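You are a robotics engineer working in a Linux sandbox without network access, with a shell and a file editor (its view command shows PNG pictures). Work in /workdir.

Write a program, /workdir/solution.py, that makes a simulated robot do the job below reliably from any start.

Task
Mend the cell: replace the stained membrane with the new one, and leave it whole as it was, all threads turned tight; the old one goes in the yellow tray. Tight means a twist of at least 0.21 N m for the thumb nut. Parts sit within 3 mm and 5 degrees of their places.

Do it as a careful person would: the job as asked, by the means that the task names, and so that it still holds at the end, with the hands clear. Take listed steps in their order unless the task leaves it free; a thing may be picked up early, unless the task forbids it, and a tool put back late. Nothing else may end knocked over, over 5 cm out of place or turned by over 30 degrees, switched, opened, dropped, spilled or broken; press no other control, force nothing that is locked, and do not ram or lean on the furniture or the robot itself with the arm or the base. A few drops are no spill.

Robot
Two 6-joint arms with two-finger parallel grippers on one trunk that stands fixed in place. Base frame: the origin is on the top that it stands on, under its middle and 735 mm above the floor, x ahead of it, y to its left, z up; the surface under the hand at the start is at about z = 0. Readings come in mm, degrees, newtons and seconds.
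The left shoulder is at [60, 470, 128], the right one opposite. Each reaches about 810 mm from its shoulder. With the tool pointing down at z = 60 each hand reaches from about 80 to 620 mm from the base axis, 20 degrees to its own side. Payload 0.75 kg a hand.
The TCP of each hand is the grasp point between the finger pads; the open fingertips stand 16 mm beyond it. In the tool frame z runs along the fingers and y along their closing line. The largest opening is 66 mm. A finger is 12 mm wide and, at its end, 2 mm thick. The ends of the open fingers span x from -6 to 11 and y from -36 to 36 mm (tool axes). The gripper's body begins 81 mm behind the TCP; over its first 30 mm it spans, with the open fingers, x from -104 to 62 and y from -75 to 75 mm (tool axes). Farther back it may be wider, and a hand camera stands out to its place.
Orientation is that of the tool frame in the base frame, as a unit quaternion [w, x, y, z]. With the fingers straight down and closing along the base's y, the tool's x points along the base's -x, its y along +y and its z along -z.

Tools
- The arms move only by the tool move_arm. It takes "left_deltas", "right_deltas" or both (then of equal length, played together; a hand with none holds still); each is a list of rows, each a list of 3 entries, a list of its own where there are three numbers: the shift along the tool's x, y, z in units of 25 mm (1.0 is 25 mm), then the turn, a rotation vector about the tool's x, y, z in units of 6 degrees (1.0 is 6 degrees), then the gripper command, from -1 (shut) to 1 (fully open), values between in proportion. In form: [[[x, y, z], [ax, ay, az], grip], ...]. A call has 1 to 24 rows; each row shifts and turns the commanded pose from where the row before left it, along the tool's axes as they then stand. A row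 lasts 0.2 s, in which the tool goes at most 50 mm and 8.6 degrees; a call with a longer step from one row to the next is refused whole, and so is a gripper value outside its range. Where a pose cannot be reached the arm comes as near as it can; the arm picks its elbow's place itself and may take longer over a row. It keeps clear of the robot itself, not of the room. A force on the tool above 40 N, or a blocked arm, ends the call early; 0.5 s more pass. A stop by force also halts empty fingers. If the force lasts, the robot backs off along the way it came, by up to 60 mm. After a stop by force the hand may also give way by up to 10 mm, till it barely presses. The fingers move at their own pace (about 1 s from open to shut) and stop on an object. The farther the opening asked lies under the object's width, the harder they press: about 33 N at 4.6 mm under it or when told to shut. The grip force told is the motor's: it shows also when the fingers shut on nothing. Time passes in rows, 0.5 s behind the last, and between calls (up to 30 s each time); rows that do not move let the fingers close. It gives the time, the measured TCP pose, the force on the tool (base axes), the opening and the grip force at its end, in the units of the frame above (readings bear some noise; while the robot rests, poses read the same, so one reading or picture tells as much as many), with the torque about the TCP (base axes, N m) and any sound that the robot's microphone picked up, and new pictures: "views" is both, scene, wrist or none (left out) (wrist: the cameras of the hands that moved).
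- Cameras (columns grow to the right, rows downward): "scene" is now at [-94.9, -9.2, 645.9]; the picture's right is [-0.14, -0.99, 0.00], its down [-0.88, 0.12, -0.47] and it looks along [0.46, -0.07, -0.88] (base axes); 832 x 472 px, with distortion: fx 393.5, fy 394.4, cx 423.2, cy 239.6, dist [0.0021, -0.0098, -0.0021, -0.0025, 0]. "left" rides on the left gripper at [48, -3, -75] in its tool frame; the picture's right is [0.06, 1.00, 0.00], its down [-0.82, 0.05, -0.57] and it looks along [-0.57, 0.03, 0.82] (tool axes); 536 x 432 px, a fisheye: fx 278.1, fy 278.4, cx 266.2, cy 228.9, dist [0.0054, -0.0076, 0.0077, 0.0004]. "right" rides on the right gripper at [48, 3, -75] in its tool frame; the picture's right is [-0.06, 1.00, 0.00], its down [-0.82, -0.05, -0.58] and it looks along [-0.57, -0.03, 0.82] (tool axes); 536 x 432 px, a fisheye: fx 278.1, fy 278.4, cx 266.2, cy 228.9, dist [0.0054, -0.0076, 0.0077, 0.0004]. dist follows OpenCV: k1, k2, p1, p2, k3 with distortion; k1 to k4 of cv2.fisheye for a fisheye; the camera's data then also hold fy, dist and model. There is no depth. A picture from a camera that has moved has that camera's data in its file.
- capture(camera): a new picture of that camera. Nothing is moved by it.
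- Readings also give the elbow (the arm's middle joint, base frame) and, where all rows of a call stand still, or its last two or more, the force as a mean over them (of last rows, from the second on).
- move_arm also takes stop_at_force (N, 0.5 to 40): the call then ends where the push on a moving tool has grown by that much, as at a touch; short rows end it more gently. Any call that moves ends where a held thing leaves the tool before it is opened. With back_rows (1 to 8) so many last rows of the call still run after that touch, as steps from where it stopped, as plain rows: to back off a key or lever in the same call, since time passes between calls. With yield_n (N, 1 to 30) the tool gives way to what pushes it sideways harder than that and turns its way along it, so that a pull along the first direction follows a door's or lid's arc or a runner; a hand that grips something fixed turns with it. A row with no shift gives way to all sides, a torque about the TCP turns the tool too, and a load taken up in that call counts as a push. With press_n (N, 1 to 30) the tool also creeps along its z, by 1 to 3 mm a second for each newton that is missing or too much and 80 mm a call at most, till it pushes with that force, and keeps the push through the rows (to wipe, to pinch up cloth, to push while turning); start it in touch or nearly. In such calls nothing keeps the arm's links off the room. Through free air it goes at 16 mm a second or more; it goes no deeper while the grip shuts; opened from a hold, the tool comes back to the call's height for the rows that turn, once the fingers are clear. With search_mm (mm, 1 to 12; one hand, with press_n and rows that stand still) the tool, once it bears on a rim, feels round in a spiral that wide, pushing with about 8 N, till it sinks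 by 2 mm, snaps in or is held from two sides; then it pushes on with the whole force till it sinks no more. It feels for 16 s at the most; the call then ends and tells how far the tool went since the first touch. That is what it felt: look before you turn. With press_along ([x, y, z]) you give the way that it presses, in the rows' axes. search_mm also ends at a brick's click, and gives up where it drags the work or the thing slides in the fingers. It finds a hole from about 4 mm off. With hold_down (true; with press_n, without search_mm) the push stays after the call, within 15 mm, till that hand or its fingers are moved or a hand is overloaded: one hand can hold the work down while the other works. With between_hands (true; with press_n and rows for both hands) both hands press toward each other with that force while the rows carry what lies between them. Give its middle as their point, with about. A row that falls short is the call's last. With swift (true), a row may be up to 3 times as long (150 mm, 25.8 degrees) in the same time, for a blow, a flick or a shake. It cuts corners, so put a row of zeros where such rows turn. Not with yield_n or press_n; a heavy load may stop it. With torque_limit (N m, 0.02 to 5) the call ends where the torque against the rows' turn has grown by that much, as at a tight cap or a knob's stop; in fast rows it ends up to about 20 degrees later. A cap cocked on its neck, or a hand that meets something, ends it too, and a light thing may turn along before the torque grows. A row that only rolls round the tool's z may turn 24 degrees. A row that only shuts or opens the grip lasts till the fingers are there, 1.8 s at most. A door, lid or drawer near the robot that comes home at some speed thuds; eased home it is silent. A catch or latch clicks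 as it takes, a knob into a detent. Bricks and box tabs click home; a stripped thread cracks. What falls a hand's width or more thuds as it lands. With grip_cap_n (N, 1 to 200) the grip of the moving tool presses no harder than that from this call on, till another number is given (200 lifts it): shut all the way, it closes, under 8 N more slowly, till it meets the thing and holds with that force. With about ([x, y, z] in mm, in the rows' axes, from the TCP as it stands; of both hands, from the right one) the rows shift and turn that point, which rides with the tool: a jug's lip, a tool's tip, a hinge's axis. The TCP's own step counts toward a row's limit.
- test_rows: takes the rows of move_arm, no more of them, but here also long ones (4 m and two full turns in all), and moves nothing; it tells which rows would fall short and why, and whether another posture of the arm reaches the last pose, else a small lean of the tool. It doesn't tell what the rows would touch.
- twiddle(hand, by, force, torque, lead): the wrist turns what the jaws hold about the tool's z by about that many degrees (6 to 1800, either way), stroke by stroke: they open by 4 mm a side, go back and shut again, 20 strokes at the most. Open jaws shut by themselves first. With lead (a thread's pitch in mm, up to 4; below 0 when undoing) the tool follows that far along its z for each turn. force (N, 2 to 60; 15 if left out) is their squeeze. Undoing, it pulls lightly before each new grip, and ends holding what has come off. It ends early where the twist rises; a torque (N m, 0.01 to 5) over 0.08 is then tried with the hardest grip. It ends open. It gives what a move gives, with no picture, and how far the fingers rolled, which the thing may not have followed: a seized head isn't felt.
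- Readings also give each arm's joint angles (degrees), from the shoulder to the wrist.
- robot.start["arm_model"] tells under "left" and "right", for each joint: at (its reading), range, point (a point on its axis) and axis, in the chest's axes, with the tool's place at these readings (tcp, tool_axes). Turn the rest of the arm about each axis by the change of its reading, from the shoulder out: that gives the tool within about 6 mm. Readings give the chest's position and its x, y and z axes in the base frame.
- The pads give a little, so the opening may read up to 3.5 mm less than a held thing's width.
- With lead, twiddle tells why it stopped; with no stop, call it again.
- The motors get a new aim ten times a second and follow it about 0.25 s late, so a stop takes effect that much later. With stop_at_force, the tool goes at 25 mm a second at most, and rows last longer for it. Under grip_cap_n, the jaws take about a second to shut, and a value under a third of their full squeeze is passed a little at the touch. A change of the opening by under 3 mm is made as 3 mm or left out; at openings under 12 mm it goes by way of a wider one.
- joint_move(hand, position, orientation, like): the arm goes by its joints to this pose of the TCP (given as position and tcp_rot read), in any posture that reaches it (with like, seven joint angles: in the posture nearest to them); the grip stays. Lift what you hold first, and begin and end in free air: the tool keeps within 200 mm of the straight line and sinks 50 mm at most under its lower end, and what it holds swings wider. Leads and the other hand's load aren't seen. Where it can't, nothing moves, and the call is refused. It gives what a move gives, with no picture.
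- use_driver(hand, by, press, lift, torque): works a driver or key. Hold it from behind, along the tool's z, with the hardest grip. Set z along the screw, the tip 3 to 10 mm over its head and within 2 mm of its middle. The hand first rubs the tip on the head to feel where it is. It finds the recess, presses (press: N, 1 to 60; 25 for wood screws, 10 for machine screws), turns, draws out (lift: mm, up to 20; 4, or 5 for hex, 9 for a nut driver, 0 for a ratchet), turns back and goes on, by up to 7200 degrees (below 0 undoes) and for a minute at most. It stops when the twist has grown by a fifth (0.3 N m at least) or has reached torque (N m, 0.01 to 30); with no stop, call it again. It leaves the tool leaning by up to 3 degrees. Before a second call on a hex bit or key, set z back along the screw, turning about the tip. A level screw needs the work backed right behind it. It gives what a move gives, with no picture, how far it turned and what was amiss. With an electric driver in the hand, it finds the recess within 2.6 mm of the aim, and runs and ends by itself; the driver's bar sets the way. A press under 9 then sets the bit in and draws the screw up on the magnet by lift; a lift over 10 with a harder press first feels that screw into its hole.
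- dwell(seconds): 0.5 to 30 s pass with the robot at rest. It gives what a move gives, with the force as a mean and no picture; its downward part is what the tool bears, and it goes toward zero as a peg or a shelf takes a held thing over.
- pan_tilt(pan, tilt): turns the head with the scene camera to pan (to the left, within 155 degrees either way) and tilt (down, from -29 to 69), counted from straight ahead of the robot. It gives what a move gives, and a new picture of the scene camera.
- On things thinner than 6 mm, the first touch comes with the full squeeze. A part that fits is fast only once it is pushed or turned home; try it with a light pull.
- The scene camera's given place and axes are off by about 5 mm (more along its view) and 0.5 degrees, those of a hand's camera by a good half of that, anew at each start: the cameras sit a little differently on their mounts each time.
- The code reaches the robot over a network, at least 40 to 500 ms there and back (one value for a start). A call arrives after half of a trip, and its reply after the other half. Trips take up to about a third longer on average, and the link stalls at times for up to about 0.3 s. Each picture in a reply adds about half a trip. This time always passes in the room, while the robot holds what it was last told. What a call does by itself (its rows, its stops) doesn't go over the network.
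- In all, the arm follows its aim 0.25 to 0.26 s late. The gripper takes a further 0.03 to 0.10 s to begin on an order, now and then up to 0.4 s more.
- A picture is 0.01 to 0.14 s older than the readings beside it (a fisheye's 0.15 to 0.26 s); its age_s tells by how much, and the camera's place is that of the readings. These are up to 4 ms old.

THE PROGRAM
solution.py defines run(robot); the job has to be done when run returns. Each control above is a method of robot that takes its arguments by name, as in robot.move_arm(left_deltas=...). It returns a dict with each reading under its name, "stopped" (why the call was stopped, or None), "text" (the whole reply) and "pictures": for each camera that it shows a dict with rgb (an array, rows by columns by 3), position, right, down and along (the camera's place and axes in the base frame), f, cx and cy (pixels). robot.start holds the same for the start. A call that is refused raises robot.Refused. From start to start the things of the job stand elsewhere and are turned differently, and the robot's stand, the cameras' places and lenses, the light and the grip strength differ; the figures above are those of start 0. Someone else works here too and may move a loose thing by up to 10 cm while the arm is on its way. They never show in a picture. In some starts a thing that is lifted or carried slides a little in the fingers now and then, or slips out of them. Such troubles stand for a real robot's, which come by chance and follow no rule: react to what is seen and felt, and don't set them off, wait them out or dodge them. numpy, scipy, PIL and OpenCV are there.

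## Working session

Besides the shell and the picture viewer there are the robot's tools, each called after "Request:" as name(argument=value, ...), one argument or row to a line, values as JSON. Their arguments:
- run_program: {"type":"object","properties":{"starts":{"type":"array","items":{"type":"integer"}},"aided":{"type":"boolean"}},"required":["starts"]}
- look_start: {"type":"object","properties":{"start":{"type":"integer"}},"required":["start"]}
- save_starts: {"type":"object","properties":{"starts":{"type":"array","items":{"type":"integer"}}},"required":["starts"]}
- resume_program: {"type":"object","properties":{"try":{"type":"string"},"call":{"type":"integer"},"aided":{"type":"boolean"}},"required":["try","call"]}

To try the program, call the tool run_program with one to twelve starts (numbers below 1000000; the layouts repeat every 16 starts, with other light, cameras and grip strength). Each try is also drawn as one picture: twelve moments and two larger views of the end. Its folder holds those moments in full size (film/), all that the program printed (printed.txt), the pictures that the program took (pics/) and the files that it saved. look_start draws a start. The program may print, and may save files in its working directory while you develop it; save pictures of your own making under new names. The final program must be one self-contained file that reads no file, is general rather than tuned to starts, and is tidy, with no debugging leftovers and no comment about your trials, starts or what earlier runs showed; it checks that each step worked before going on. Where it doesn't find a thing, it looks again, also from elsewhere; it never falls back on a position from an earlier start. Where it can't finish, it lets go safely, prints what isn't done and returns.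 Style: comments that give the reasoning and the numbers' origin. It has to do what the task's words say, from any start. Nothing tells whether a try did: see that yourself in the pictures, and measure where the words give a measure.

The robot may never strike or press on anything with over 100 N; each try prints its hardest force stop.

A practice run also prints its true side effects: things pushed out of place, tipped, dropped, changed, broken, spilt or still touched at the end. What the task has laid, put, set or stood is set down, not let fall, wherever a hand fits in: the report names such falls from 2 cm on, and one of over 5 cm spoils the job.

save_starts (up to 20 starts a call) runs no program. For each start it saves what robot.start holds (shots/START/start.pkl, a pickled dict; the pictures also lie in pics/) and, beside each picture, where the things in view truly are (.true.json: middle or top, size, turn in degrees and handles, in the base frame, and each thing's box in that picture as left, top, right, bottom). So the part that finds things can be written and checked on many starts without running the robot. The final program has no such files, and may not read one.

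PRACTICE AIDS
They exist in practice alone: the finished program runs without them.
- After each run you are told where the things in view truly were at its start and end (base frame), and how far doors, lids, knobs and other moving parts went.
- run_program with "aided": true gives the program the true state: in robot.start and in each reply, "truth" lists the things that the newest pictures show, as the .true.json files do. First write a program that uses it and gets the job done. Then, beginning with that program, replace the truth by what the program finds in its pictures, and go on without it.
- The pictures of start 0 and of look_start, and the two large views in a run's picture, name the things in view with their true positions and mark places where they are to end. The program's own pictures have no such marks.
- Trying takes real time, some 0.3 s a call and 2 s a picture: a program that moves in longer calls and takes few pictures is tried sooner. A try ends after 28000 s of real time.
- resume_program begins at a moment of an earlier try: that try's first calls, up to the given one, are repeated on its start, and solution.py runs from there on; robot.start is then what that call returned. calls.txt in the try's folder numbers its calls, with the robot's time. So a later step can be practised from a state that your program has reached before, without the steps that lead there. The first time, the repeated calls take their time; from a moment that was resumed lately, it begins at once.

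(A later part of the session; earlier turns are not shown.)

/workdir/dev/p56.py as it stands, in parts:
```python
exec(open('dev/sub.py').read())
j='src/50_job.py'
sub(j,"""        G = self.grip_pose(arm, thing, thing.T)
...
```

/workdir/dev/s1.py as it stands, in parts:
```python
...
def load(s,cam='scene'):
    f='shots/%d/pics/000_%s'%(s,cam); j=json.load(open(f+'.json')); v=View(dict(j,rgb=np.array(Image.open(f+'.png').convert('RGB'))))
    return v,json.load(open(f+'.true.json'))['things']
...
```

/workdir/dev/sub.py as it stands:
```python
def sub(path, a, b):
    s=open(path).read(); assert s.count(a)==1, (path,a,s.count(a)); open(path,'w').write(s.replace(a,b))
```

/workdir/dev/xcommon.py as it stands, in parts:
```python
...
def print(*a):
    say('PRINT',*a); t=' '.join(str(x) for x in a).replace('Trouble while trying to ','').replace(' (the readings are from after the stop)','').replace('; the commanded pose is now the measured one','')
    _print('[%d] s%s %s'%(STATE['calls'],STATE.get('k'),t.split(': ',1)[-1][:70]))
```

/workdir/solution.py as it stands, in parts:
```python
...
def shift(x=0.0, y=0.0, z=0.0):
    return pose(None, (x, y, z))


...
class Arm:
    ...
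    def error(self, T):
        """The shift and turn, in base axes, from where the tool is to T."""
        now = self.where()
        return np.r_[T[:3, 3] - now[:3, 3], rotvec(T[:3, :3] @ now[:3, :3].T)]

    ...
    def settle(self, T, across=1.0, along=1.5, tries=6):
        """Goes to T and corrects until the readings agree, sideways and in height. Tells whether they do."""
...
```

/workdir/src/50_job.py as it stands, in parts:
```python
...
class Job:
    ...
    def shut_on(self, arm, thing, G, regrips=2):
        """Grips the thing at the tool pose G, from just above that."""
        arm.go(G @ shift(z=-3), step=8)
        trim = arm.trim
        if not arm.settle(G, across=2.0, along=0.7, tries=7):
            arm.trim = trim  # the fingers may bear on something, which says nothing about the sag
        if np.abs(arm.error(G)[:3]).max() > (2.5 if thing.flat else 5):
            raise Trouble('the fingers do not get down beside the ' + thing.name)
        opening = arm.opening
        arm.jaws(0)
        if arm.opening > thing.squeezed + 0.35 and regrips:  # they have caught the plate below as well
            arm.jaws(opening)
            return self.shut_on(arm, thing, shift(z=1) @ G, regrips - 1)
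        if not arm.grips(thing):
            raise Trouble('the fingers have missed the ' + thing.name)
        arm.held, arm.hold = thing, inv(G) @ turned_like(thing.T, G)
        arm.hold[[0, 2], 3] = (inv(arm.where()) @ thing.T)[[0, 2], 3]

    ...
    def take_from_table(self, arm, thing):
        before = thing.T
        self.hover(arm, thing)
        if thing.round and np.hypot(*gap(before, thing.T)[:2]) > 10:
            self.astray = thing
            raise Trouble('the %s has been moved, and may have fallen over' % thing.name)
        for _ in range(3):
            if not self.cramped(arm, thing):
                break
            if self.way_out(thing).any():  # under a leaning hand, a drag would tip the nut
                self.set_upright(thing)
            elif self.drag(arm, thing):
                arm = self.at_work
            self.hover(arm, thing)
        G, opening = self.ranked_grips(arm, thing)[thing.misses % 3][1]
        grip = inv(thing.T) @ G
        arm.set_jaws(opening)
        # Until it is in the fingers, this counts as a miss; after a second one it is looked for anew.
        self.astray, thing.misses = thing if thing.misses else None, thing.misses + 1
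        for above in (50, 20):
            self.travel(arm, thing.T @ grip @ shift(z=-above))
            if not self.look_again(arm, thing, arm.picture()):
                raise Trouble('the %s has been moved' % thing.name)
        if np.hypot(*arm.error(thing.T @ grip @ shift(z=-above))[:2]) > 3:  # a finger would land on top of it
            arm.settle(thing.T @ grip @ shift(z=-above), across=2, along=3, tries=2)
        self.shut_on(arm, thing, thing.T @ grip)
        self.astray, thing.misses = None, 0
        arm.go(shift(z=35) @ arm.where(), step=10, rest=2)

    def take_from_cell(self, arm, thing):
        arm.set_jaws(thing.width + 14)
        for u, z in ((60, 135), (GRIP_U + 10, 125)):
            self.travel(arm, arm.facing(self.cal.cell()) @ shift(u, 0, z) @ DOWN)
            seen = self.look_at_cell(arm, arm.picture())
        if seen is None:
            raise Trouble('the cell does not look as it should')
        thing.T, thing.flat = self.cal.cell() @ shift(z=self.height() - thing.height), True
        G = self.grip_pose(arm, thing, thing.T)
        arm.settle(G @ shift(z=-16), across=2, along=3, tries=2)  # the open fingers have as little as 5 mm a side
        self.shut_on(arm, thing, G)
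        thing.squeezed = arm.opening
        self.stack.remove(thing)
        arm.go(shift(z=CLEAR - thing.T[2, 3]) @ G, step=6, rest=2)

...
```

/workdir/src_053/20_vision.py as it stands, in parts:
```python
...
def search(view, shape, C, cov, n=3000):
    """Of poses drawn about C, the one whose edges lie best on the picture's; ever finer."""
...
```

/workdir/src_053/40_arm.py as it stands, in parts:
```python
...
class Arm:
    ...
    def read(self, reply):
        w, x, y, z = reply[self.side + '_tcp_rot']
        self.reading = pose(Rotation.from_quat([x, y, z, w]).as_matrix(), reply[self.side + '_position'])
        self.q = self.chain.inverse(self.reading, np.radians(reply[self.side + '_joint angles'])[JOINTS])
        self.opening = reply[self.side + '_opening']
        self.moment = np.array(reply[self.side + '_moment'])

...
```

```bash
cd /workdir; cat src/30_things.py | sed -n 95,229p
```

```text
        thing.shape.rectangle(*window, height)
    thing.paint = grid((-60, -49, 49, 60), (-17, -10, 10, 17), height)
    if not window:
        thing.paint = np.vstack([thing.paint, grid((-30, -10, 10, 30), (-17, 0, 17), height)])
    return thing


def add_nut(shape, u, z):
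    shape.ring(u, 4.6, z + 17, 12)  # the bore
    shape.ring(u, NUT_R, z + 16.5, 24)
    shape.ring(u, NUT_R, z + NUT_HEAD, 24)
    shape.cylinder(u, NUT_R, z + NUT_HEAD, z + 16.5)


def nut(name, u):
    thing = Thing(name, 28, 28, 17, BLACK)
    thing.u = u  # its stud's place along the cell
    add_nut(thing.shape, 0, 0)
    thing.shape.ring(0, 4.6, 0, 12)
    thing.shape.ring(0, BOSS_R, 0, 20)
    thing.shape.cylinder(0, BOSS_R, 0, NUT_HEAD)
    thing.paint, thing.marks = grid((-7, 7), (-7, 7), 15), [(0, NUT_R)]
    return thing


def tipped(degrees):
    """The pose of a nut that rests tipped so far towards x, with the middle of its head over the origin."""
    s, c = np.sin(np.radians(degrees)), np.cos(np.radians(degrees))
    height = max(r * s + z * c for r, z in ((BOSS_R, NUT_MIDDLE), (NUT_R, 5.5), (NUT_R, -5.5)))
    return shift(z=height) @ turn('y', degrees) @ shift(z=-NUT_MIDDLE)


def tray():
    thing = Thing('yellow tray', 190, 110, 28, (0.83, 0.68, 0.21))
    thing.shape.rectangle(189, 109, 28)
    # Just inside its rim and its foot, so that a fit to the wrong edge has some of them on the table.
    walls = Shape()
    walls.rectangle(182, 102, 28, step=30)
    walls.rectangle(178, 98, 2, step=30)
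    thing.paint = walls.P
    return thing


def cell_shape(plates, nuts):
    """The cell with these plates on it, from the bottom up, and nuts at these places along it."""
    shape = Shape()
    for length, width, top in ((159, 68.5, 28.3), (205, 23, 5.5)):  # the base, and its tabs for the bolts
        shape.rectangle(length, width, top)
        shape.box(length, width, 0, top)
    shape.box(LENGTH, 44, 0, SEAT)
    if not plates:
        shape.rectangle(LENGTH, 44, SEAT)
        shape.rectangle(76, 32, SEAT)  # the grey support under the membrane
    z = SEAT
    for thing in plates:
        shape.box(LENGTH, thing.width, z, z + thing.height)
        z += thing.height
        shape.rectangle(LENGTH, thing.width, z)
    if plates and plates[-1].window:
        shape.rectangle(*plates[-1].window, z)
    for u in (-STUD_U, STUD_U):
        if u in nuts:
            add_nut(shape, u, z)
        else:
            shape.ring(u, 3.05, STUD_TOP, 20)  # the flat inside the chamfer
            shape.cylinder(u, 4, max(z, LEDGE), STUD_TOP - 1)
    return shape


def whole_cell(plates):
    """The cell as it stands at first; its two nuts, dark grey to the scene camera, give it away."""
    thing = Thing('cell', 205, 69, SEAT + sum(p.height for p in plates) + 17, (0.35, 0.35, 0.35))
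    thing.shape = cell_shape(plates, (-STUD_U, STUD_U))
    thing.paint = grid((-STUD_U - 7, -STUD_U + 7, STUD_U - 7, STUD_U + 7), (-7, 7), thing.height)
    thing.marks = [(-STUD_U, NUT_R), (STUD_U, NUT_R)]
    return thing


def sweep(view, camera, thing, z, centre, reach, count):
    """The likeliest level poses of a thing that lies at height z within reach of centre, best first."""
    pad = int(thing.length / 4 + thing.width / 8) + 3
    x, y = (c + 2.0 * np.arange(-reach // 2 - pad, reach // 2 + pad) for c in centre)
    img, seen = view.plan(camera, z + thing.height, x, y)
    seen = cv2.erode(seen.astype(np.uint8), np.ones((5, 5))) > 0
    edges = np.where(seen, edge_maps(img, 1), np.float32(0.2))
    colour = np.where(seen, thing.likeness(img, view), 0.4).astype(np.float32)

    def mean(layers, P):
        cells = np.rint(P[:, :2] / 2).astype(int) + pad
        return sum(m[r:r + len(x) - 2 * pad, c:c + len(y) - 2 * pad] for m, (r, c) in zip(layers, cells)) / len(P)

    top = thing.shape.P[:, 2] == thing.height
    best, best_yaw = 0, 0
    for yaw in range(0, 1 if thing.round else 180, 3):
        R = turn('z', yaw)
        D = app(R, thing.shape.D[top])
        score = mean([edges[b] for b in direction_bins(D[:, 1], D[:, 0])], app(R, thing.shape.P[top]))
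        score *= mean([colour] * len(thing.paint), app(R, thing.paint))
        best, best_yaw = np.maximum(score, best), np.where(score > best, yaw, best_yaw)
    found = []
    for _ in range(count):
        r, c = np.unravel_index(best.argmax(), best.shape)
        found.append(flat(x[r + pad], y[c + pad], z, best_yaw[r, c]))
        best[max(r - 5, 0):r + 6, max(c - 5, 0):c + 6] = 0
    return found


def spot(view, camera, thing, heights, centre, reach, doubt):
    """Scores and poses of what looks like the thing, best first; doubt is that of the camera's pose."""
    found = []
    for z in heights:
        for T in sweep(view, camera, thing, z, centre, reach, reach // 20):
            C = inv(camera) @ T
            # To a hand's camera the sweep's grain is many pixels, so that takes a search first.
            seen = fit(view, thing.shape, C, np.diag(doubt ** 2), start=None if view.fisheye else C)
            T = camera @ seen.C
            found.append((seen.quality * thing.match(view, seen.C), T, min(heights, key=lambda h: abs(h - T[2, 3]))))
    return sorted(found, key=lambda f: -f[0])


def how_it_lies(view, camera, nut, T):
    """The likeliest way in which a nut lies at about the level pose T: its score, that pose and its tip."""
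    found = []
    for tip in (0, 46, 90, 180):  # upright, on its boss and its rim, on its side, upside down
        lie = tipped(tip)
        J = np.stack([gap(lie, nudge(np.eye(4), e * 1e-5) @ lie) * 1e5 for e in np.eye(6)], 1)
        for yaw in range(0, 360, 45) if tip % 180 else [0]:
            C = inv(camera) @ T @ turn('z', yaw) @ lie
            seen = fit(view, nut.shape, C, J @ np.diag(spread(4, 1.5, 1.5, 15) ** 2) @ J.T)
            # Edges are counted, not averaged: an upturned nut shows all that an upright one does, and its boss.
            score = (seen.quality - 0.3) * seen.count * nut.match(view, seen.C)
            found.append((score, levelled(camera @ seen.C @ inv(lie), T[2, 3]), tip))
    return max(found, key=lambda f: f[0])
```

```bash
cd /workdir; python3 - <<'E'
import sys; sys.path.insert(0,'dev')
from sub import sub
p='src/50_job.py'
sub(p,'''        if np.hypot(*arm.error(thing.T @ grip @ shift(z=-above))[:2]) > 3:  # a finger would land on top of it
            arm.settle(thing.T @ grip @ shift(z=-above), across=2, along=3, tries=2)
''','')
sub(p,'''        arm.settle(G @ shift(z=-16), across=2, along=3, tries=2)  # the open fingers have as little as 5 mm a side
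''','')
sub(p,'''        """Grips the thing at the tool pose G, from just above that."""
''','''        """Grips the thing at the tool pose G, from above that."""
        arm.settle(G @ shift(z=-16), across=2, along=3, tries=2)  # the open fingers have as little as 4 mm a side
''')
E
diff src_053/50_job.py src/50_job.py; cat src/*.py > solution.py; python3 dev/lint.py; cp solution.py dev/solution_054.py
```

```text
314c314,315
<         """Grips the thing at the tool pose G, from just above that."""
---
>         """Grips the thing at the tool pose G, from above that."""
>         arm.settle(G @ shift(z=-16), across=2, along=3, tries=2)  # the open fingers have as little as 4 mm a side
316c317,319
<         arm.settle(G, across=2.0, along=0.7, tries=7)
---
>         trim = arm.trim
>         if not arm.settle(G, across=2.0, along=0.7, tries=7):
>             arm.trim = trim  # the fingers may bear on something, which says nothing about the sag
393d395
<         arm.settle(G @ shift(z=-16), across=2, along=3, tries=2)  # the open fingers have as little as 5 mm a side
undefined set()
unused defs set() unused attrs set() unused names {'MOST_TRIM', 'PER_ARM'}
unknown attrs set()
long lines []
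```

Request:
run_program(
  starts=[2032,2033,2034,2035,2036,2037,2038,2039,2040,2041,2042,2043],
)

```text
start 2032: the program ran to its end; ended at 1393 s after 593 calls; force stops 0; side effects: none; picture: runs/054_start2032/film.png
truly, at the start (base frame, mm): new membrane middle [153.0, 152.0, 21.0], turned -56.0 degrees; seal frame middle [310.0, -65.0, 51.0], turned -90.0 degrees; feed spacer middle [310.0, -65.0, 57.0], turned -90.0 degrees; cover block middle [310.0, -65.0, 69.0], turned -90.0 degrees; clamp plate middle [310.0, -65.0, 81.0], turned -90.0 degrees; thumb nut middle [310.0, -13.0, 93.0], turned -90.0 degrees; thumb nut middle [310.0, -117.0, 93.0], turned -90.0 degrees; stained membrane middle [310.0, -65.0, 45.0], turned -90.0 degrees; yellow tray inside top [230.0, -300.0, 4.0], turned -90.0 degrees; cell leaflet middle [488.0, -63.0, 133.0], turned -89.0 degrees; tray middle [230.0, -300.0, 14.0], turned -90.0 degrees; membrane rest middle [153.0, 152.0, 9.0], turned -56.0 degrees; oxygen stem middle [319.0, -600.0, 53.0], turned 90.0 degrees; oxygen stem middle [255.0, -600.0, 53.0], turned 90.0 degrees; oxygen stem middle [382.0, -600.0, 53.0], turned 90.0 degrees; model leaflet middle [620.0, -391.0, 133.0], turned 0.0 degrees
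truly, at the end (base frame, mm): new membrane middle [309.0, -64.0, 45.0], turned -90.0 degrees; seal frame middle [310.0, -65.0, 51.0], turned -90.0 degrees; feed spacer middle [310.0, -65.0, 57.0], turned -90.0 degrees; cover block middle [310.0, -65.0, 69.0], turned -90.0 degrees; clamp plate middle [310.0, -66.0, 81.0], turned -90.0 degrees; thumb nut middle [310.0, -13.0, 93.0], turned -129.0 degrees; thumb nut middle [310.0, -117.0, 93.0], turned -108.0 degrees; stained membrane middle [229.0, -297.0, 7.0], turned -91.0 degrees; yellow tray inside top [226.0, -300.0, 4.0], turned -90.0 degrees; tray middle [226.0, -300.0, 14.0], turned -90.0 degrees; desiccant pot middle [300.0, 470.0, 10.0], turned 175.0 degrees; membrane rest middle [153.0, 152.0, 9.0], turned -56.0 degrees; oxygen stem middle [255.0, -600.0, 53.0], turned 90.0 degrees; oxygen stem middle [319.0, -600.0, 53.0], turned 90.0 degrees; oxygen stem middle [382.0, -600.0, 53.0], turned 90.0 degrees; brown sample box right front ear middle [456.0, 415.0, 2.0], turned to -0.0 degrees (shut 90.0, open 0.0)
truly, parts that move: brown sample box right front ear turns from 90 (shut) to 0 (open) degrees: -0 at the start, -0 to -0 on the way, -0 at the end; brown sample box inner wall turns from 90 (shut) to 0 (open) degrees: 0 at the start, 0 to 0 on the way, 0 at the end
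The cell is mended.

start 2033: the simulator could not run this start; take another

start 2034: the program ran to its end; ended at 1356 s after 600 calls; force stops 0; side effects: none; picture: runs/054_start2034/film.png
truly, at the start (base frame, mm): new membrane middle [132.0, 50.0, 21.0], turned -59.0 degrees; seal frame middle [310.0, -65.0, 51.0], turned -90.0 degrees; feed spacer middle [310.0, -65.0, 57.0], turned -90.0 degrees; cover block middle [310.0, -65.0, 69.0], turned -90.0 degrees; clamp plate middle [310.0, -65.0, 81.0], turned -90.0 degrees; thumb nut middle [310.0, -13.0, 93.0], turned -90.0 degrees; thumb nut middle [310.0, -117.0, 93.0], turned -90.0 degrees; stained membrane middle [310.0, -65.0, 45.0], turned -90.0 degrees; yellow tray inside top [230.0, -300.0, 4.0], turned -90.0 degrees; brown sample box inner wall middle [403.0, 520.0, 2.0], turned to 0.0 degrees (shut 90.0, open 0.0); brown sample box wall top middle [430.0, 520.0, 2.0], turned to -0.0 degrees (shut 90.0, open 0.0); desiccant pot middle [300.0, 470.0, 10.0], turned 175.0 degrees; brown sample box front wall middle [458.0, 520.0, 2.0], turned to -0.0 degrees (shut 90.0, open 0.0); brown sample box right front ear middle [456.0, 414.0, 2.0], turned to -0.0 degrees (shut 90.0, open 0.0); tray middle [230.0, -300.0, 14.0], turned -90.0 degrees; powder tin middle [300.0, 590.0, 10.0], turned -170.0 degrees
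truly, at the end (base frame, mm): new membrane middle [310.0, -65.0, 45.0], turned -90.0 degrees; seal frame middle [310.0, -64.0, 51.0], turned -90.0 degrees; feed spacer middle [310.0, -66.0, 57.0], turned -90.0 degrees; cover block middle [310.0, -66.0, 69.0], turned -90.0 degrees; clamp plate middle [310.0, -65.0, 81.0], turned -90.0 degrees; thumb nut middle [310.0, -13.0, 93.0], turned -122.0 degrees; thumb nut middle [310.0, -117.0, 93.0], turned -112.0 degrees; stained membrane middle [234.0, -295.0, 7.0], turned -90.0 degrees; yellow tray inside top [232.0, -300.0, 4.0], turned -90.0 degrees; tray middle [232.0, -300.0, 14.0], turned -90.0 degrees; desiccant pot middle [300.0, 470.0, 10.0], turned 175.0 degrees; oxygen stem middle [255.0, -600.0, 53.0], turned 90.0 degrees; oxygen stem middle [318.0, -600.0, 53.0], turned 90.0 degrees; brown sample box right front ear middle [456.0, 414.0, 2.0], turned to -0.0 degrees (shut 90.0, open 0.0); oxygen stem middle [382.0, -600.0, 53.0], turned 90.0 degrees; powder tin middle [300.0, 590.0, 10.0], turned -170.0 degrees
truly, parts that move: brown sample box inner wall turns from 90 (shut) to 0 (open) degrees: 0 at the start, 0 to 0 on the way, 0 at the end; brown sample box wall top turns from 90 (shut) to 0 (open) degrees: -0 at the start, -0 to -0 on the way, -0 at the end; brown sample box front wall turns from 90 (shut) to 0 (open) degrees: -0 at the start, -0 to -0 on the way, -0 at the end; brown sample box right front ear turns from 90 (shut) to 0 (open) degrees: -0 at the start, -0 to -0 on the way, -0 at the end
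Trouble while trying to take off the cover block: stopped in row 9 (right hand): the held thing left the tool; the commanded pose is now the measured one.
The cell is mended.

start 2035: the program ran to its end; ended at 1650 s after 671 calls; force stops 0; side effects: none; picture: runs/054_start2035/film.png
truly, at the start (base frame, mm): new membrane middle [215.0, 335.0, 21.0], turned -109.0 degrees; seal frame middle [260.0, 85.0, 51.0], turned -90.0 degrees; feed spacer middle [260.0, 85.0, 57.0], turned -90.0 degrees; cover block middle [260.0, 85.0, 69.0], turned -90.0 degrees; clamp plate middle [260.0, 85.0, 81.0], turned -90.0 degrees; thumb nut middle [260.0, 137.0, 93.0], turned -90.0 degrees; thumb nut middle [260.0, 33.0, 93.0], turned -90.0 degrees; stained membrane middle [260.0, 85.0, 45.0], turned -90.0 degrees; yellow tray inside top [180.0, -150.0, 4.0], turned -90.0 degrees; oxygen stem middle [332.0, -450.0, 53.0], turned 90.0 degrees; oxygen stem middle [268.0, -450.0, 53.0], turned 90.0 degrees; cell leaflet middle [454.0, 85.0, 133.0], turned -90.0 degrees; oxygen stem middle [395.0, -450.0, 53.0], turned 90.0 degrees; oxygen stem middle [205.0, -450.0, 53.0], turned 90.0 degrees; titanium ball middle [300.0, -530.0, 49.0], turned 0.0 degrees; spacer tube middle [349.0, -530.0, 44.0], turned 0.0 degrees
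truly, at the end (base frame, mm): new membrane middle [259.0, 85.0, 45.0], turned -90.0 degrees; seal frame middle [260.0, 86.0, 51.0], turned -90.0 degrees; feed spacer middle [259.0, 85.0, 57.0], turned -90.0 degrees; cover block middle [259.0, 85.0, 69.0], turned -90.0 degrees; clamp plate middle [259.0, 86.0, 81.0], turned -90.0 degrees; thumb nut middle [260.0, 137.0, 93.0], turned -175.0 degrees; thumb nut middle [260.0, 33.0, 93.0], turned -159.0 degrees; stained membrane middle [177.0, -145.0, 7.0], turned -90.0 degrees; yellow tray inside top [176.0, -149.0, 4.0], turned -90.0 degrees; oxygen stem middle [205.0, -450.0, 53.0], turned 90.0 degrees; oxygen stem middle [268.0, -450.0, 53.0], turned 90.0 degrees; membrane rest middle [215.0, 335.0, 9.0], turned -109.0 degrees; oxygen stem middle [332.0, -450.0, 53.0], turned 90.0 degrees; spacer tube middle [202.0, -530.0, 44.0], turned 0.0 degrees; oxygen stem middle [395.0, -450.0, 53.0], turned 90.0 degrees; spacer tube middle [251.0, -530.0, 44.0], turned 0.0 degrees
truly, parts that move: brown sample box right front ear turns from 90 (shut) to 0 (open) degrees: -0 at the start, -0 to -0 on the way, -0 at the end
Trouble while trying to take off the feed spacer: stopped in row 7 (left hand): the held thing left the tool; the commanded pose is now the measured one.
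Trouble while trying to take off the feed spacer: stopped in row 5 (left hand): the held thing left the tool; the commanded pose is now the measured one.
Trouble while trying to take off the seal frame: stopped in row 6 (left hand): the held thing left the tool; the commanded pose is now the measured one.
Trouble while trying to put on the seal frame: stopped in row 11 (left hand): the held thing left the tool; the commanded pose is now the measured one.
The cell is mended.

start 2036: the program ran to its end; ended at 1529 s after 648 calls; force stops 0; side effects: none; picture: runs/054_start2036/film.png
truly, at the start (base frame, mm): new membrane middle [223.0, 315.0, 21.0], turned -102.0 degrees; seal frame middle [310.0, 35.0, 51.0], turned -90.0 degrees; feed spacer middle [310.0, 35.0, 57.0], turned -90.0 degrees; cover block middle [310.0, 35.0, 69.0], turned -90.0 degrees; clamp plate middle [310.0, 35.0, 81.0], turned -90.0 degrees; thumb nut middle [310.0, 87.0, 93.0], turned -90.0 degrees; thumb nut middle [310.0, -17.0, 93.0], turned -90.0 degrees; stained membrane middle [310.0, 35.0, 45.0], turned -90.0 degrees; yellow tray inside top [230.0, -200.0, 4.0], turned -90.0 degrees; cell leaflet middle [504.0, 35.0, 133.0], turned -90.0 degrees; tray middle [230.0, -200.0, 14.0], turned -90.0 degrees; membrane rest middle [223.0, 315.0, 9.0], turned -102.0 degrees; model leaflet middle [620.0, -291.0, 133.0], turned 0.0 degrees; box leaflet middle [620.0, 361.0, 133.0], turned -180.0 degrees; brown sample box right front ear middle [456.0, 514.0, 2.0], turned to -0.0 degrees (shut 90.0, open 0.0); oxygen stem middle [318.0, -500.0, 53.0], turned 90.0 degrees
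truly, at the end (base frame, mm): new membrane middle [309.0, 36.0, 45.0], turned -90.0 degrees; seal frame middle [310.0, 35.0, 51.0], turned -90.0 degrees; feed spacer middle [310.0, 35.0, 57.0], turned -90.0 degrees; cover block middle [310.0, 36.0, 69.0], turned -90.0 degrees; clamp plate middle [310.0, 34.0, 81.0], turned -90.0 degrees; thumb nut middle [310.0, 87.0, 93.0], turned -176.0 degrees; thumb nut middle [310.0, -17.0, 93.0], turned -131.0 degrees; stained membrane middle [229.0, -192.0, 7.0], turned -91.0 degrees; yellow tray inside top [230.0, -200.0, 4.0], turned -90.0 degrees; oxygen stem middle [255.0, -500.0, 53.0], turned 90.0 degrees; membrane rest middle [223.0, 315.0, 9.0], turned -102.0 degrees; oxygen stem middle [318.0, -500.0, 53.0], turned 90.0 degrees; tray middle [230.0, -200.0, 14.0], turned -90.0 degrees; oxygen stem middle [382.0, -500.0, 53.0], turned 90.0 degrees; spacer tube middle [252.0, -580.0, 44.0], turned 0.0 degrees; spacer tube middle [301.0, -580.0, 44.0], turned 0.0 degrees
truly, parts that move: brown sample box right front ear turns from 90 (shut) to 0 (open) degrees: -0 at the start, -0 to -0 on the way, -0 at the end; brown sample box inner wall turns from 90 (shut) to 0 (open) degrees: 0 at the start, 0 to 0 on the way, 0 at the end
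Trouble while trying to lay the stained membrane in the tray: the stained membrane has been moved.
The cell is mended.

start 2037: the program ran to its end; ended at 1475 s after 609 calls; force stops 0; side effects: none; picture: runs/054_start2037/film.png
truly, at the start (base frame, mm): new membrane middle [84.0, 194.0, 21.0], turned -127.0 degrees; seal frame middle [260.0, -15.0, 51.0], turned -90.0 degrees; feed spacer middle [260.0, -15.0, 57.0], turned -90.0 degrees; cover block middle [260.0, -15.0, 69.0], turned -90.0 degrees; clamp plate middle [260.0, -15.0, 81.0], turned -90.0 degrees; thumb nut middle [260.0, 37.0, 93.0], turned -90.0 degrees; thumb nut middle [260.0, -67.0, 93.0], turned -90.0 degrees; stained membrane middle [260.0, -15.0, 45.0], turned -90.0 degrees; yellow tray inside top [180.0, -250.0, 4.0], turned -90.0 degrees; cell leaflet middle [424.0, -14.0, 133.0], turned -92.0 degrees; tray middle [180.0, -250.0, 14.0], turned -90.0 degrees; model leaflet middle [570.0, -341.0, 133.0], turned 0.0 degrees; box leaflet middle [570.0, 312.0, 133.0], turned -180.0 degrees; membrane rest middle [84.0, 194.0, 9.0], turned -127.0 degrees; oxygen stem middle [332.0, -550.0, 53.0], turned 90.0 degrees; oxygen stem middle [269.0, -550.0, 53.0], turned 90.0 degrees
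truly, at the end (base frame, mm): new membrane middle [260.0, -14.0, 45.0], turned -90.0 degrees; seal frame middle [260.0, -16.0, 51.0], turned -90.0 degrees; feed spacer middle [260.0, -15.0, 57.0], turned -90.0 degrees; cover block middle [261.0, -15.0, 69.0], turned -90.0 degrees; clamp plate middle [261.0, -15.0, 81.0], turned -90.0 degrees; thumb nut middle [260.0, 37.0, 93.0], turned -172.0 degrees; thumb nut middle [260.0, -67.0, 93.0], turned -122.0 degrees; stained membrane middle [181.0, -245.0, 7.0], turned -90.0 degrees; yellow tray inside top [180.0, -250.0, 4.0], turned -90.0 degrees; tray middle [180.0, -250.0, 14.0], turned -90.0 degrees; oxygen stem middle [205.0, -550.0, 53.0], turned 90.0 degrees; oxygen stem middle [269.0, -550.0, 53.0], turned 90.0 degrees; membrane rest middle [84.0, 194.0, 9.0], turned -127.0 degrees; oxygen stem middle [332.0, -550.0, 53.0], turned 90.0 degrees; desiccant pot middle [250.0, 520.0, 10.0], turned 175.0 degrees; oxygen stem middle [395.0, -550.0, 53.0], turned 90.0 degrees
truly, parts that move: brown sample box right front ear turns from 90 (shut) to 0 (open) degrees: -0 at the start, -0 to -0 on the way, -0 at the end; brown sample box inner wall turns from 90 (shut) to 0 (open) degrees: 0 at the start, 0 to 0 on the way, 0 at the end; brown sample box wall top turns from 90 (shut) to 0 (open) degrees: -0 at the start, -0 to -0 on the way, -0 at the end
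The cell is mended.

start 2038: the program ran to its end; ended at 1503 s after 659 calls; force stops 0; side effects: none; picture: runs/054_start2038/film.png
truly, at the start (base frame, mm): new membrane middle [246.0, 262.0, 21.0], turned -94.0 degrees; seal frame middle [310.0, 35.0, 51.0], turned -90.0 degrees; feed spacer middle [310.0, 35.0, 57.0], turned -90.0 degrees; cover block middle [310.0, 35.0, 69.0], turned -90.0 degrees; clamp plate middle [310.0, 35.0, 81.0], turned -90.0 degrees; thumb nut middle [310.0, 87.0, 93.0], turned -90.0 degrees; thumb nut middle [310.0, -17.0, 93.0], turned -90.0 degrees; stained membrane middle [310.0, 35.0, 45.0], turned -90.0 degrees; yellow tray inside top [230.0, -200.0, 4.0], turned -90.0 degrees; cell leaflet middle [481.0, 36.0, 133.0], turned -92.0 degrees; membrane rest middle [246.0, 262.0, 9.0], turned -94.0 degrees; tray middle [230.0, -200.0, 14.0], turned -90.0 degrees; model leaflet middle [620.0, -291.0, 133.0], turned 0.0 degrees; box leaflet middle [620.0, 361.0, 133.0], turned -180.0 degrees
truly, at the end (base frame, mm): new membrane middle [310.0, 35.0, 45.0], turned -90.0 degrees; seal frame middle [310.0, 35.0, 51.0], turned -90.0 degrees; feed spacer middle [310.0, 35.0, 57.0], turned -90.0 degrees; cover block middle [310.0, 36.0, 69.0], turned -90.0 degrees; clamp plate middle [309.0, 36.0, 81.0], turned -90.0 degrees; thumb nut middle [310.0, 87.0, 93.0], turned -179.0 degrees; thumb nut middle [310.0, -17.0, 93.0], turned -126.0 degrees; stained membrane middle [232.0, -198.0, 7.0], turned -90.0 degrees; yellow tray inside top [230.0, -200.0, 4.0], turned -90.0 degrees; oxygen stem middle [255.0, -500.0, 53.0], turned 90.0 degrees; membrane rest middle [246.0, 262.0, 9.0], turned -94.0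 degrees; oxygen stem middle [318.0, -500.0, 53.0], turned 90.0 degrees; tray middle [230.0, -200.0, 14.0], turned -90.0 degrees; oxygen stem middle [382.0, -500.0, 53.0], turned 90.0 degrees; spacer tube middle [252.0, -580.0, 44.0], turned 0.0 degrees; spacer tube middle [301.0, -580.0, 44.0], turned 0.0 degrees
truly, parts that move: brown sample box right front ear turns from 90 (shut) to 0 (open) degrees: -0 at the start, -0 to -0 on the way, -0 at the end; brown sample box inner wall turns from 90 (shut) to 0 (open) degrees: 0 at the start, 0 to 0 on the way, 0 at the end
The cell is mended.

start 2039: the program ran to its end; ended at 1453 s after 623 calls; force stops 0; side effects: none; picture: runs/054_start2039/film.png
truly, at the start (base frame, mm): new membrane middle [162.0, 220.0, 21.0], turned -77.0 degrees; seal frame middle [260.0, 35.0, 51.0], turned -90.0 degrees; feed spacer middle [260.0, 35.0, 57.0], turned -90.0 degrees; cover block middle [260.0, 35.0, 69.0], turned -90.0 degrees; clamp plate middle [260.0, 35.0, 81.0], turned -90.0 degrees; thumb nut middle [260.0, 87.0, 93.0], turned -90.0 degrees; thumb nut middle [260.0, -17.0, 93.0], turned -90.0 degrees; stained membrane middle [260.0, 35.0, 45.0], turned -90.0 degrees; yellow tray inside top [180.0, -200.0, 4.0], turned -90.0 degrees; cell leaflet middle [454.0, 35.0, 133.0], turned -90.0 degrees; tray middle [180.0, -200.0, 14.0], turned -90.0 degrees; membrane rest middle [162.0, 220.0, 9.0], turned -77.0 degrees; model leaflet middle [570.0, -291.0, 133.0], turned 0.0 degrees; box leaflet middle [570.0, 362.0, 133.0], turned -180.0 degrees; oxygen stem middle [332.0, -500.0, 53.0], turned 90.0 degrees; oxygen stem middle [395.0, -500.0, 53.0], turned 90.0 degrees
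truly, at the end (base frame, mm): new membrane middle [259.0, 36.0, 45.0], turned -90.0 degrees; seal frame middle [260.0, 35.0, 51.0], turned -90.0 degrees; feed spacer middle [260.0, 34.0, 57.0], turned -90.0 degrees; cover block middle [259.0, 36.0, 69.0], turned -90.0 degrees; clamp plate middle [260.0, 36.0, 81.0], turned -90.0 degrees; thumb nut middle [260.0, 87.0, 93.0], turned 180.0 degrees; thumb nut middle [260.0, -17.0, 93.0], turned -110.0 degrees; stained membrane middle [180.0, -191.0, 7.0], turned -90.0 degrees; yellow tray inside top [176.0, -198.0, 4.0], turned -90.0 degrees; oxygen stem middle [205.0, -500.0, 53.0], turned 90.0 degrees; oxygen stem middle [269.0, -500.0, 53.0], turned 90.0 degrees; membrane rest middle [162.0, 220.0, 9.0], turned -77.0 degrees; tray middle [176.0, -198.0, 14.0], turned -90.0 degrees; oxygen stem middle [332.0, -500.0, 53.0], turned 90.0 degrees; oxygen stem middle [395.0, -500.0, 53.0], turned 90.0 degrees; spacer tube middle [202.0, -580.0, 44.0], turned 0.0 degrees
truly, parts that move: brown sample box right front ear turns from 90 (shut) to 0 (open) degrees: -0 at the start, -0 to -0 on the way, -0 at the end; brown sample box inner wall turns from 90 (shut) to 0 (open) degrees: 0 at the start, 0 to 0 on the way, 0 at the end
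The cell is mended.

start 2040: the program ran to its end; ended at 1507 s after 674 calls; force stops 0; side effects: none; picture: runs/054_start2040/film.png
truly, at the start (base frame, mm): new membrane middle [185.0, 268.0, 21.0], turned -68.0 degrees; seal frame middle [310.0, 35.0, 51.0], turned -90.0 degrees; feed spacer middle [310.0, 35.0, 57.0], turned -90.0 degrees; cover block middle [310.0, 35.0, 69.0], turned -90.0 degrees; clamp plate middle [310.0, 35.0, 81.0], turned -90.0 degrees; thumb nut middle [310.0, 87.0, 93.0], turned -90.0 degrees; thumb nut middle [310.0, -17.0, 93.0], turned -90.0 degrees; stained membrane middle [310.0, 35.0, 45.0], turned -90.0 degrees; yellow tray inside top [230.0, -200.0, 4.0], turned -90.0 degrees; cell leaflet middle [504.0, 35.0, 133.0], turned -90.0 degrees; membrane rest middle [185.0, 268.0, 9.0], turned -68.0 degrees; tray middle [230.0, -200.0, 14.0], turned -90.0 degrees; model leaflet middle [620.0, -291.0, 133.0], turned 0.0 degrees; box leaflet middle [620.0, 362.0, 133.0], turned -180.0 degrees; brown sample box right front ear middle [456.0, 515.0, 2.0], turned to -0.0 degrees (shut 90.0, open 0.0); oxygen stem middle [319.0, -500.0, 53.0], turned 90.0 degrees
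truly, at the end (base frame, mm): new membrane middle [309.0, 36.0, 45.0], turned -90.0 degrees; seal frame middle [309.0, 35.0, 51.0], turned -90.0 degrees; feed spacer middle [309.0, 36.0, 57.0], turned -90.0 degrees; cover block middle [310.0, 34.0, 69.0], turned -90.0 degrees; clamp plate middle [309.0, 36.0, 81.0], turned -90.0 degrees; thumb nut middle [310.0, 87.0, 93.0], turned -177.0 degrees; thumb nut middle [310.0, -17.0, 93.0], turned -128.0 degrees; stained membrane middle [226.0, -195.0, 7.0], turned -90.0 degrees; yellow tray inside top [225.0, -200.0, 4.0], turned -90.0 degrees; oxygen stem middle [255.0, -500.0, 53.0], turned 90.0 degrees; membrane rest middle [185.0, 268.0, 9.0], turned -68.0 degrees; oxygen stem middle [319.0, -500.0, 53.0], turned 90.0 degrees; tray middle [225.0, -200.0, 14.0], turned -90.0 degrees; oxygen stem middle [382.0, -500.0, 53.0], turned 90.0 degrees; spacer tube middle [252.0, -580.0, 44.0], turned 0.0 degrees; spacer tube middle [301.0, -580.0, 44.0], turned 0.0 degrees
truly, parts that move: brown sample box right front ear turns from 90 (shut) to 0 (open) degrees: -0 at the start, -0 to -0 on the way, -0 at the end; brown sample box inner wall turns from 90 (shut) to 0 (open) degrees: 0 at the start, 0 to 0 on the way, 0 at the end
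Trouble while trying to tighten the first thumb nut: the first thumb nut took a twist of only 0.27 N m.
The cell is mended.

start 2041: the program ran to its end; ended at 1395 s after 603 calls; force stops 0; side effects: none; picture: runs/054_start2041/film.png
truly, at the start (base frame, mm): new membrane middle [305.0, 329.0, 21.0], turned -112.0 degrees; seal frame middle [310.0, 35.0, 51.0], turned -90.0 degrees; feed spacer middle [310.0, 35.0, 57.0], turned -90.0 degrees; cover block middle [310.0, 35.0, 69.0], turned -90.0 degrees; clamp plate middle [310.0, 35.0, 81.0], turned -90.0 degrees; thumb nut middle [310.0, 87.0, 93.0], turned -90.0 degrees; thumb nut middle [310.0, -17.0, 93.0], turned -90.0 degrees; stained membrane middle [310.0, 35.0, 45.0], turned -90.0 degrees; yellow tray inside top [197.0, 75.0, 4.0], turned -94.0 degrees; cell leaflet middle [504.0, 35.0, 133.0], turned -90.0 degrees; membrane rest middle [305.0, 329.0, 9.0], turned -112.0 degrees; tray middle [197.0, 75.0, 14.0], turned -94.0 degrees; box leaflet middle [620.0, 362.0, 133.0], turned -180.0 degrees; brown sample box right front ear middle [456.0, 515.0, 2.0], turned to -0.0 degrees (shut 90.0, open 0.0); desiccant pot middle [300.0, 570.0, 10.0], turned 175.0 degrees; model leaflet middle [620.0, -291.0, 133.0], turned 0.0 degrees
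truly, at the end (base frame, mm): new membrane middle [309.0, 36.0, 45.0], turned -90.0 degrees; seal frame middle [309.0, 35.0, 51.0], turned -90.0 degrees; feed spacer middle [310.0, 36.0, 57.0], turned -90.0 degrees; cover block middle [309.0, 36.0, 69.0], turned -90.0 degrees; clamp plate middle [309.0, 36.0, 81.0], turned -90.0 degrees; thumb nut middle [310.0, 87.0, 93.0], turned -176.0 degrees; thumb nut middle [310.0, -17.0, 93.0], turned 54.0 degrees; stained membrane middle [194.0, 71.0, 7.0], turned -94.0 degrees; yellow tray inside top [192.0, 75.0, 4.0], turned -94.0 degrees; oxygen stem middle [255.0, -500.0, 53.0], turned 90.0 degrees; oxygen stem middle [319.0, -500.0, 53.0], turned 90.0 degrees; membrane rest middle [305.0, 329.0, 9.0], turned -112.0 degrees; oxygen stem middle [382.0, -500.0, 53.0], turned 90.0 degrees; spacer tube middle [252.0, -580.0, 44.0], turned 0.0 degrees; spacer tube middle [301.0, -580.0, 44.0], turned 0.0 degrees; oxygen stem middle [445.0, -500.0, 53.0], turned 90.0 degrees
truly, parts that move: brown sample box right front ear turns from 90 (shut) to 0 (open) degrees: -0 at the start, -0 to -0 on the way, -0 at the end; brown sample box inner wall turns from 90 (shut) to 0 (open) degrees: 0 at the start, 0 to 0 on the way, 0 at the end
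The cell is mended.

start 2042: the program ran to its end; ended at 1439 s after 615 calls; force stops 0; side effects: none; picture: runs/054_start2042/film.png
truly, at the start (base frame, mm): new membrane middle [117.0, 100.0, 21.0], turned -81.0 degrees; seal frame middle [310.0, -65.0, 51.0], turned -90.0 degrees; feed spacer middle [310.0, -65.0, 57.0], turned -90.0 degrees; cover block middle [310.0, -65.0, 69.0], turned -90.0 degrees; clamp plate middle [310.0, -65.0, 81.0], turned -90.0 degrees; thumb nut middle [310.0, -13.0, 93.0], turned -90.0 degrees; thumb nut middle [310.0, -117.0, 93.0], turned -90.0 degrees; stained membrane middle [310.0, -65.0, 45.0], turned -90.0 degrees; yellow tray inside top [230.0, -300.0, 4.0], turned -90.0 degrees; cell leaflet middle [504.0, -65.0, 133.0], turned -90.0 degrees; tray middle [230.0, -300.0, 14.0], turned -90.0 degrees; membrane rest middle [117.0, 100.0, 9.0], turned -81.0 degrees; oxygen stem middle [319.0, -600.0, 53.0], turned 90.0 degrees; oxygen stem middle [255.0, -600.0, 53.0], turned 90.0 degrees; oxygen stem middle [382.0, -600.0, 53.0], turned 90.0 degrees; model leaflet middle [620.0, -391.0, 133.0], turned 0.0 degrees
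truly, at the end (base frame, mm): new membrane middle [310.0, -65.0, 45.0], turned -90.0 degrees; seal frame middle [310.0, -65.0, 51.0], turned -90.0 degrees; feed spacer middle [310.0, -64.0, 57.0], turned -90.0 degrees; cover block middle [310.0, -66.0, 69.0], turned -90.0 degrees; clamp plate middle [310.0, -66.0, 81.0], turned -90.0 degrees; thumb nut middle [310.0, -13.0, 93.0], turned -176.0 degrees; thumb nut middle [310.0, -117.0, 93.0], turned -129.0 degrees; stained membrane middle [230.0, -295.0, 7.0], turned -90.0 degrees; yellow tray inside top [230.0, -300.0, 4.0], turned -90.0 degrees; tray middle [230.0, -300.0, 14.0], turned -90.0 degrees; desiccant pot middle [300.0, 470.0, 10.0], turned 175.0 degrees; oxygen stem middle [255.0, -600.0, 53.0], turned 90.0 degrees; oxygen stem middle [319.0, -600.0, 53.0], turned 90.0 degrees; membrane rest middle [117.0, 100.0, 9.0], turned -81.0 degrees; powder tin middle [300.0, 590.0, 10.0], turned -170.0 degrees; brown sample box right front ear middle [456.0, 415.0, 2.0], turned to -0.0 degrees (shut 90.0, open 0.0)
truly, parts that move: brown sample box right front ear turns from 90 (shut) to 0 (open) degrees: -0 at the start, -0 to -0 on the way, -0 at the end; brown sample box inner wall turns from 90 (shut) to 0 (open) degrees: 0 at the start, 0 to 0 on the way, 0 at the end; brown sample box wall top turns from 90 (shut) to 0 (open) degrees: -0 at the start, -0 to -0 on the way, -0 at the end
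The cell is mended.

start 2043: the program ran to its end; ended at 1493 s after 624 calls; force stops 0; side effects: none; picture: runs/054_start2043/film.png
truly, at the start (base frame, mm): new membrane middle [136.0, 170.0, 21.0], turned -124.0 degrees; seal frame middle [260.0, 35.0, 51.0], turned -90.0 degrees; feed spacer middle [260.0, 35.0, 57.0], turned -90.0 degrees; cover block middle [260.0, 35.0, 69.0], turned -90.0 degrees; clamp plate middle [260.0, 35.0, 81.0], turned -90.0 degrees; thumb nut middle [260.0, 87.0, 93.0], turned -90.0 degrees; thumb nut middle [260.0, -17.0, 93.0], turned -90.0 degrees; stained membrane middle [260.0, 35.0, 45.0], turned -90.0 degrees; yellow tray inside top [180.0, -200.0, 4.0], turned -90.0 degrees; cell leaflet middle [465.0, 37.0, 133.0], turned -89.0 degrees; tray middle [180.0, -200.0, 14.0], turned -90.0 degrees; membrane rest middle [136.0, 170.0, 9.0], turned -124.0 degrees; model leaflet middle [570.0, -291.0, 133.0], turned 0.0 degrees; oxygen stem middle [332.0, -500.0, 53.0], turned 90.0 degrees; oxygen stem middle [269.0, -500.0, 53.0], turned 90.0 degrees; box leaflet middle [570.0, 362.0, 133.0], turned -180.0 degrees
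truly, at the end (base frame, mm): new membrane middle [260.0, 34.0, 45.0], turned -90.0 degrees; seal frame middle [259.0, 35.0, 51.0], turned -90.0 degrees; feed spacer middle [260.0, 35.0, 57.0], turned -90.0 degrees; cover block middle [260.0, 35.0, 69.0], turned -90.0 degrees; clamp plate middle [259.0, 35.0, 81.0], turned -90.0 degrees; thumb nut middle [260.0, 87.0, 93.0], turned -178.0 degrees; thumb nut middle [260.0, -17.0, 93.0], turned -117.0 degrees; stained membrane middle [181.0, -195.0, 7.0], turned -90.0 degrees; yellow tray inside top [180.0, -201.0, 4.0], turned -90.0 degrees; oxygen stem middle [205.0, -500.0, 53.0], turned 90.0 degrees; oxygen stem middle [269.0, -500.0, 53.0], turned 90.0 degrees; oxygen stem middle [332.0, -500.0, 53.0], turned 90.0 degrees; tray middle [180.0, -201.0, 14.0], turned -90.0 degrees; membrane rest middle [136.0, 170.0, 9.0], turned -124.0 degrees; oxygen stem middle [395.0, -500.0, 53.0], turned 90.0 degrees; spacer tube middle [202.0, -580.0, 44.0], turned 0.0 degrees
truly, parts that move: brown sample box right front ear turns from 90 (shut) to 0 (open) degrees: -0 at the start, -0 to -0 on the way, -0 at the end; brown sample box inner wall turns from 90 (shut) to 0 (open) degrees: 0 at the start, 0 to 0 on the way, 0 at the end
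The cell is mended.
```

```bash
cd /workdir; python3 - <<'E'
import pickle,glob,re
out=[]
for p in sorted(glob.glob('runs/0[345]*_start*/log.pkl')):
    try: L=pickle.load(open(p,'rb'))
    except Exception: continue
    txt=open(p.replace('log.pkl','log.txt')).read()
    m=re.search(r'\[(\d+) \d+\] STEP 1[78] see that',txt) or re.search(r'\[(\d+) \d+\] STEP \d+ see that',txt)
    if not m: continue
    c=int(m.group(1)); last=None
    for r in L:
        n=[t for t in r['truth'] if t['name']=='thumb nut']
        if r['call']>c and n: last=n
    if last: out.append((p.split('/')[1],[(t['yaw'],t['centre'][2]) for t in last]))
print(len(out))
for o in out: print(o[0],o[1])
E
tail -45 runs/054_start2041/calls.txt | tr '\n' ';'; echo; tail -45 runs/054_start2042/calls.txt | tr '\n' ';'
```

```text
57
035_start106 [(163.0, 93.0), (-116.0, 93.0)]
035_start115 [(-175.0, 93.0), (-170.0, 93.0)]
035_start142 [(163.0, 93.0), (-121.0, 93.0)]
035_start154 [(-115.0, 93.0), (-118.0, 93.0)]
035_start155 [(-177.0, 93.0), (-132.0, 93.0)]
035_start178 [(-120.0, 93.0), (-120.0, 93.0)]
035_start193 [(-176.0, 93.0), (-121.0, 93.0)]
035_start32 [(92.0, 93.0), (-127.0, 93.0)]
035_start44 [(171.0, 93.0), (-173.0, 93.0)]
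035_start47 [(156.0, 93.0), (167.0, 93.0)]
041_start1005 [(-18.0, 93.0), (-126.0, 93.0)]
041_start1013 [(-177.0, 93.0), (-118.0, 93.0)]
041_start1015 [(-177.0, 93.0), (-122.0, 93.0)]
041_start1016 [(175.0, 93.0), (-19.0, 93.0)]
041_start1017 [(-173.0, 93.0), (-142.0, 93.0)]
041_start1019 [(-171.0, 93.0), (-119.0, 93.0)]
041_start1022 [(180.0, 93.0), (-109.0, 93.0)]
041_start1023 [(176.0, 93.0), (113.0, 93.0)]
045_start1012 [(-175.0, 93.0), (162.0, 93.0)]
045_start1014 [(-180.0, 93.0), (-106.0, 93.0)]
045_start1020 [(176.0, 93.0), (170.0, 93.0)]
045_start1024 [(49.0, 93.0), (-112.0, 93.0)]
045_start1026 [(-135.0, 93.0), (-134.0, 93.0)]
045_start1027 [(-176.0, 93.0), (-166.0, 93.0)]
045_start1029 [(175.0, 93.0), (-129.0, 93.0)]
045_start1031 [(-6.0, 93.0), (-136.0, 93.0)]
045_start1032 [(176.0, 93.0), (-114.0, 93.0)]
045_start1033 [(-175.0, 93.0), (-116.0, 93.0)]
045_start1037 [(-165.0, 93.0), (-106.0, 93.0)]
049_start1043 [(-178.0, 93.0), (55.0, 93.0)]
049_start1046 [(165.0, 93.0), (126.0, 93.0)]
049_start1048 [(98.0, 93.0), (146.0, 93.0)]
049_start2013 [(-108.0, 93.0), (-107.0, 93.0)]
051_start1040 [(117.0, 93.0), (-123.0, 93.0)]
051_start1041 [(124.0, 93.0), (-149.0, 93.0)]
051_start1042 [(-140.0, 93.0), (-120.0, 93.0)]
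051_start1044 [(-113.0, 93.0), (-108.0, 93.0)]
051_start1045 [(-169.0, 93.0), (122.0, 93.0)]
051_start1049 [(168.0, 93.0), (-108.0, 93.0)]
051_start1050 [(-62.0, 93.0), (-115.0, 93.0)]
052_start1053 [(-175.0, 93.0), (-123.0, 93.0)]
052_start1055 [(159.0, 93.0), (53.0, 93.0)]
052_start1059 [(164.0, 93.0), (-161.0, 93.0)]
052_start1062 [(-42.0, 93.0), (-130.0, 93.0)]
052_start1063 [(-178.0, 93.0), (54.0, 93.0)]
052_start1064 [(78.0, 93.0), (-151.0, 93.0)]
052_start1067 [(-175.0, 93.0), (-121.0, 93.0)]
052_start1068 [(177.0, 93.0), (170.0, 93.0)]
052_start1070 [(174.0, 93.0), (-122.0, 93.0)]
053_start1075 [(-174.0, 93.0), (-166.0, 93.0)]
053_start1078 [(-174.0, 93.0), (-122.0, 93.0)]
053_start1079 [(179.0, 93.0), (-136.0, 93.0)]
053_start1080 [(179.0, 93.0), (-108.0, 93.0)]
053_start1084 [(164.0, 93.0), (-173.0, 93.0)]
053_start1085 [(161.0, 93.0), (-114.0, 93.0)]
053_start1086 [(-178.0, 93.0), (-105.0, 93.0)]
053_start1087 [(176.0, 93.0), (-175.0, 93.0)]
559 1304.8 s move_arm;560 1306.0 s move_arm;561 1307.4 s move_arm;562 1311.1 s move_arm;563 1315.1 s move_arm;564 1315.2 s capture;565 1317.2 s move_arm;566 1320.2 s move_arm;567 1323.2 s move_arm;568 1326.2 s move_arm;569 1327.2 s move_arm;570 1328.4 s move_arm;571 1329.6 s move_arm;572 1330.8 s move_arm;573 1332.0 s move_arm;574 1333.5 s move_arm;575 1334.7 s move_arm;576 1335.9 s move_arm;577 1337.2 s move_arm;578 1338.4 s move_arm;579 1339.8 s move_arm;580 1343.3 s move_arm;581 1347.8 s move_arm;582 1347.9 s capture;583 1350.3 s move_arm;584 1353.3 s move_arm;585 1356.4 s move_arm;586 1359.4 s move_arm;587 1360.4 s move_arm;588 1361.6 s move_arm;589 1362.8 s move_arm;590 1364.0 s move_arm;591 1365.1 s move_arm;592 1366.7 s move_arm;593 1367.9 s move_arm;594 1369.1 s move_arm;595 1370.4 s move_arm;596 1371.6 s move_arm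;597 1372.8 s move_arm;598 1374.0 s move_arm;599 1377.9 s move_arm;600 1379.0 s pan_tilt;601 1388.7 s move_arm;602 1388.7 s capture;603 1395.1 s move_arm;
571 1356.9 s move_arm;572 1360.1 s move_arm;573 1363.2 s move_arm;574 1364.3 s move_arm;575 1365.5 s move_arm;576 1366.8 s move_arm;577 1368.1 s move_arm;578 1369.4 s move_arm;579 1370.7 s move_arm;580 1371.9 s move_arm;581 1373.2 s move_arm;582 1374.5 s move_arm;583 1375.8 s move_arm;584 1378.5 s move_arm;585 1378.7 s capture;586 1380.8 s move_arm;587 1383.9 s move_arm;588 1387.0 s move_arm;589 1388.2 s move_arm;590 1389.5 s move_arm;591 1390.8 s move_arm;592 1392.1 s move_arm;593 1393.4 s move_arm;594 1394.7 s move_arm;595 1395.9 s move_arm;596 1397.2 s move_arm;597 1398.5 s move_arm;598 1399.7 s move_arm;599 1401.0 s move_arm;600 1402.3 s move_arm;601 1403.6 s move_arm;602 1404.8 s move_arm;603 1406.1 s move_arm;604 1407.4 s move_arm;605 1408.7 s move_arm;606 1410.0 s move_arm;607 1411.3 s move_arm;608 1412.5 s move_arm;609 1413.8 s move_arm;610 1415.3 s move_arm;611 1418.5 s move_arm;612 1419.7 s pan_tilt;613 1428.8 s move_arm;614 1429.0 s capture;615 1438.7 s move_arm;
```

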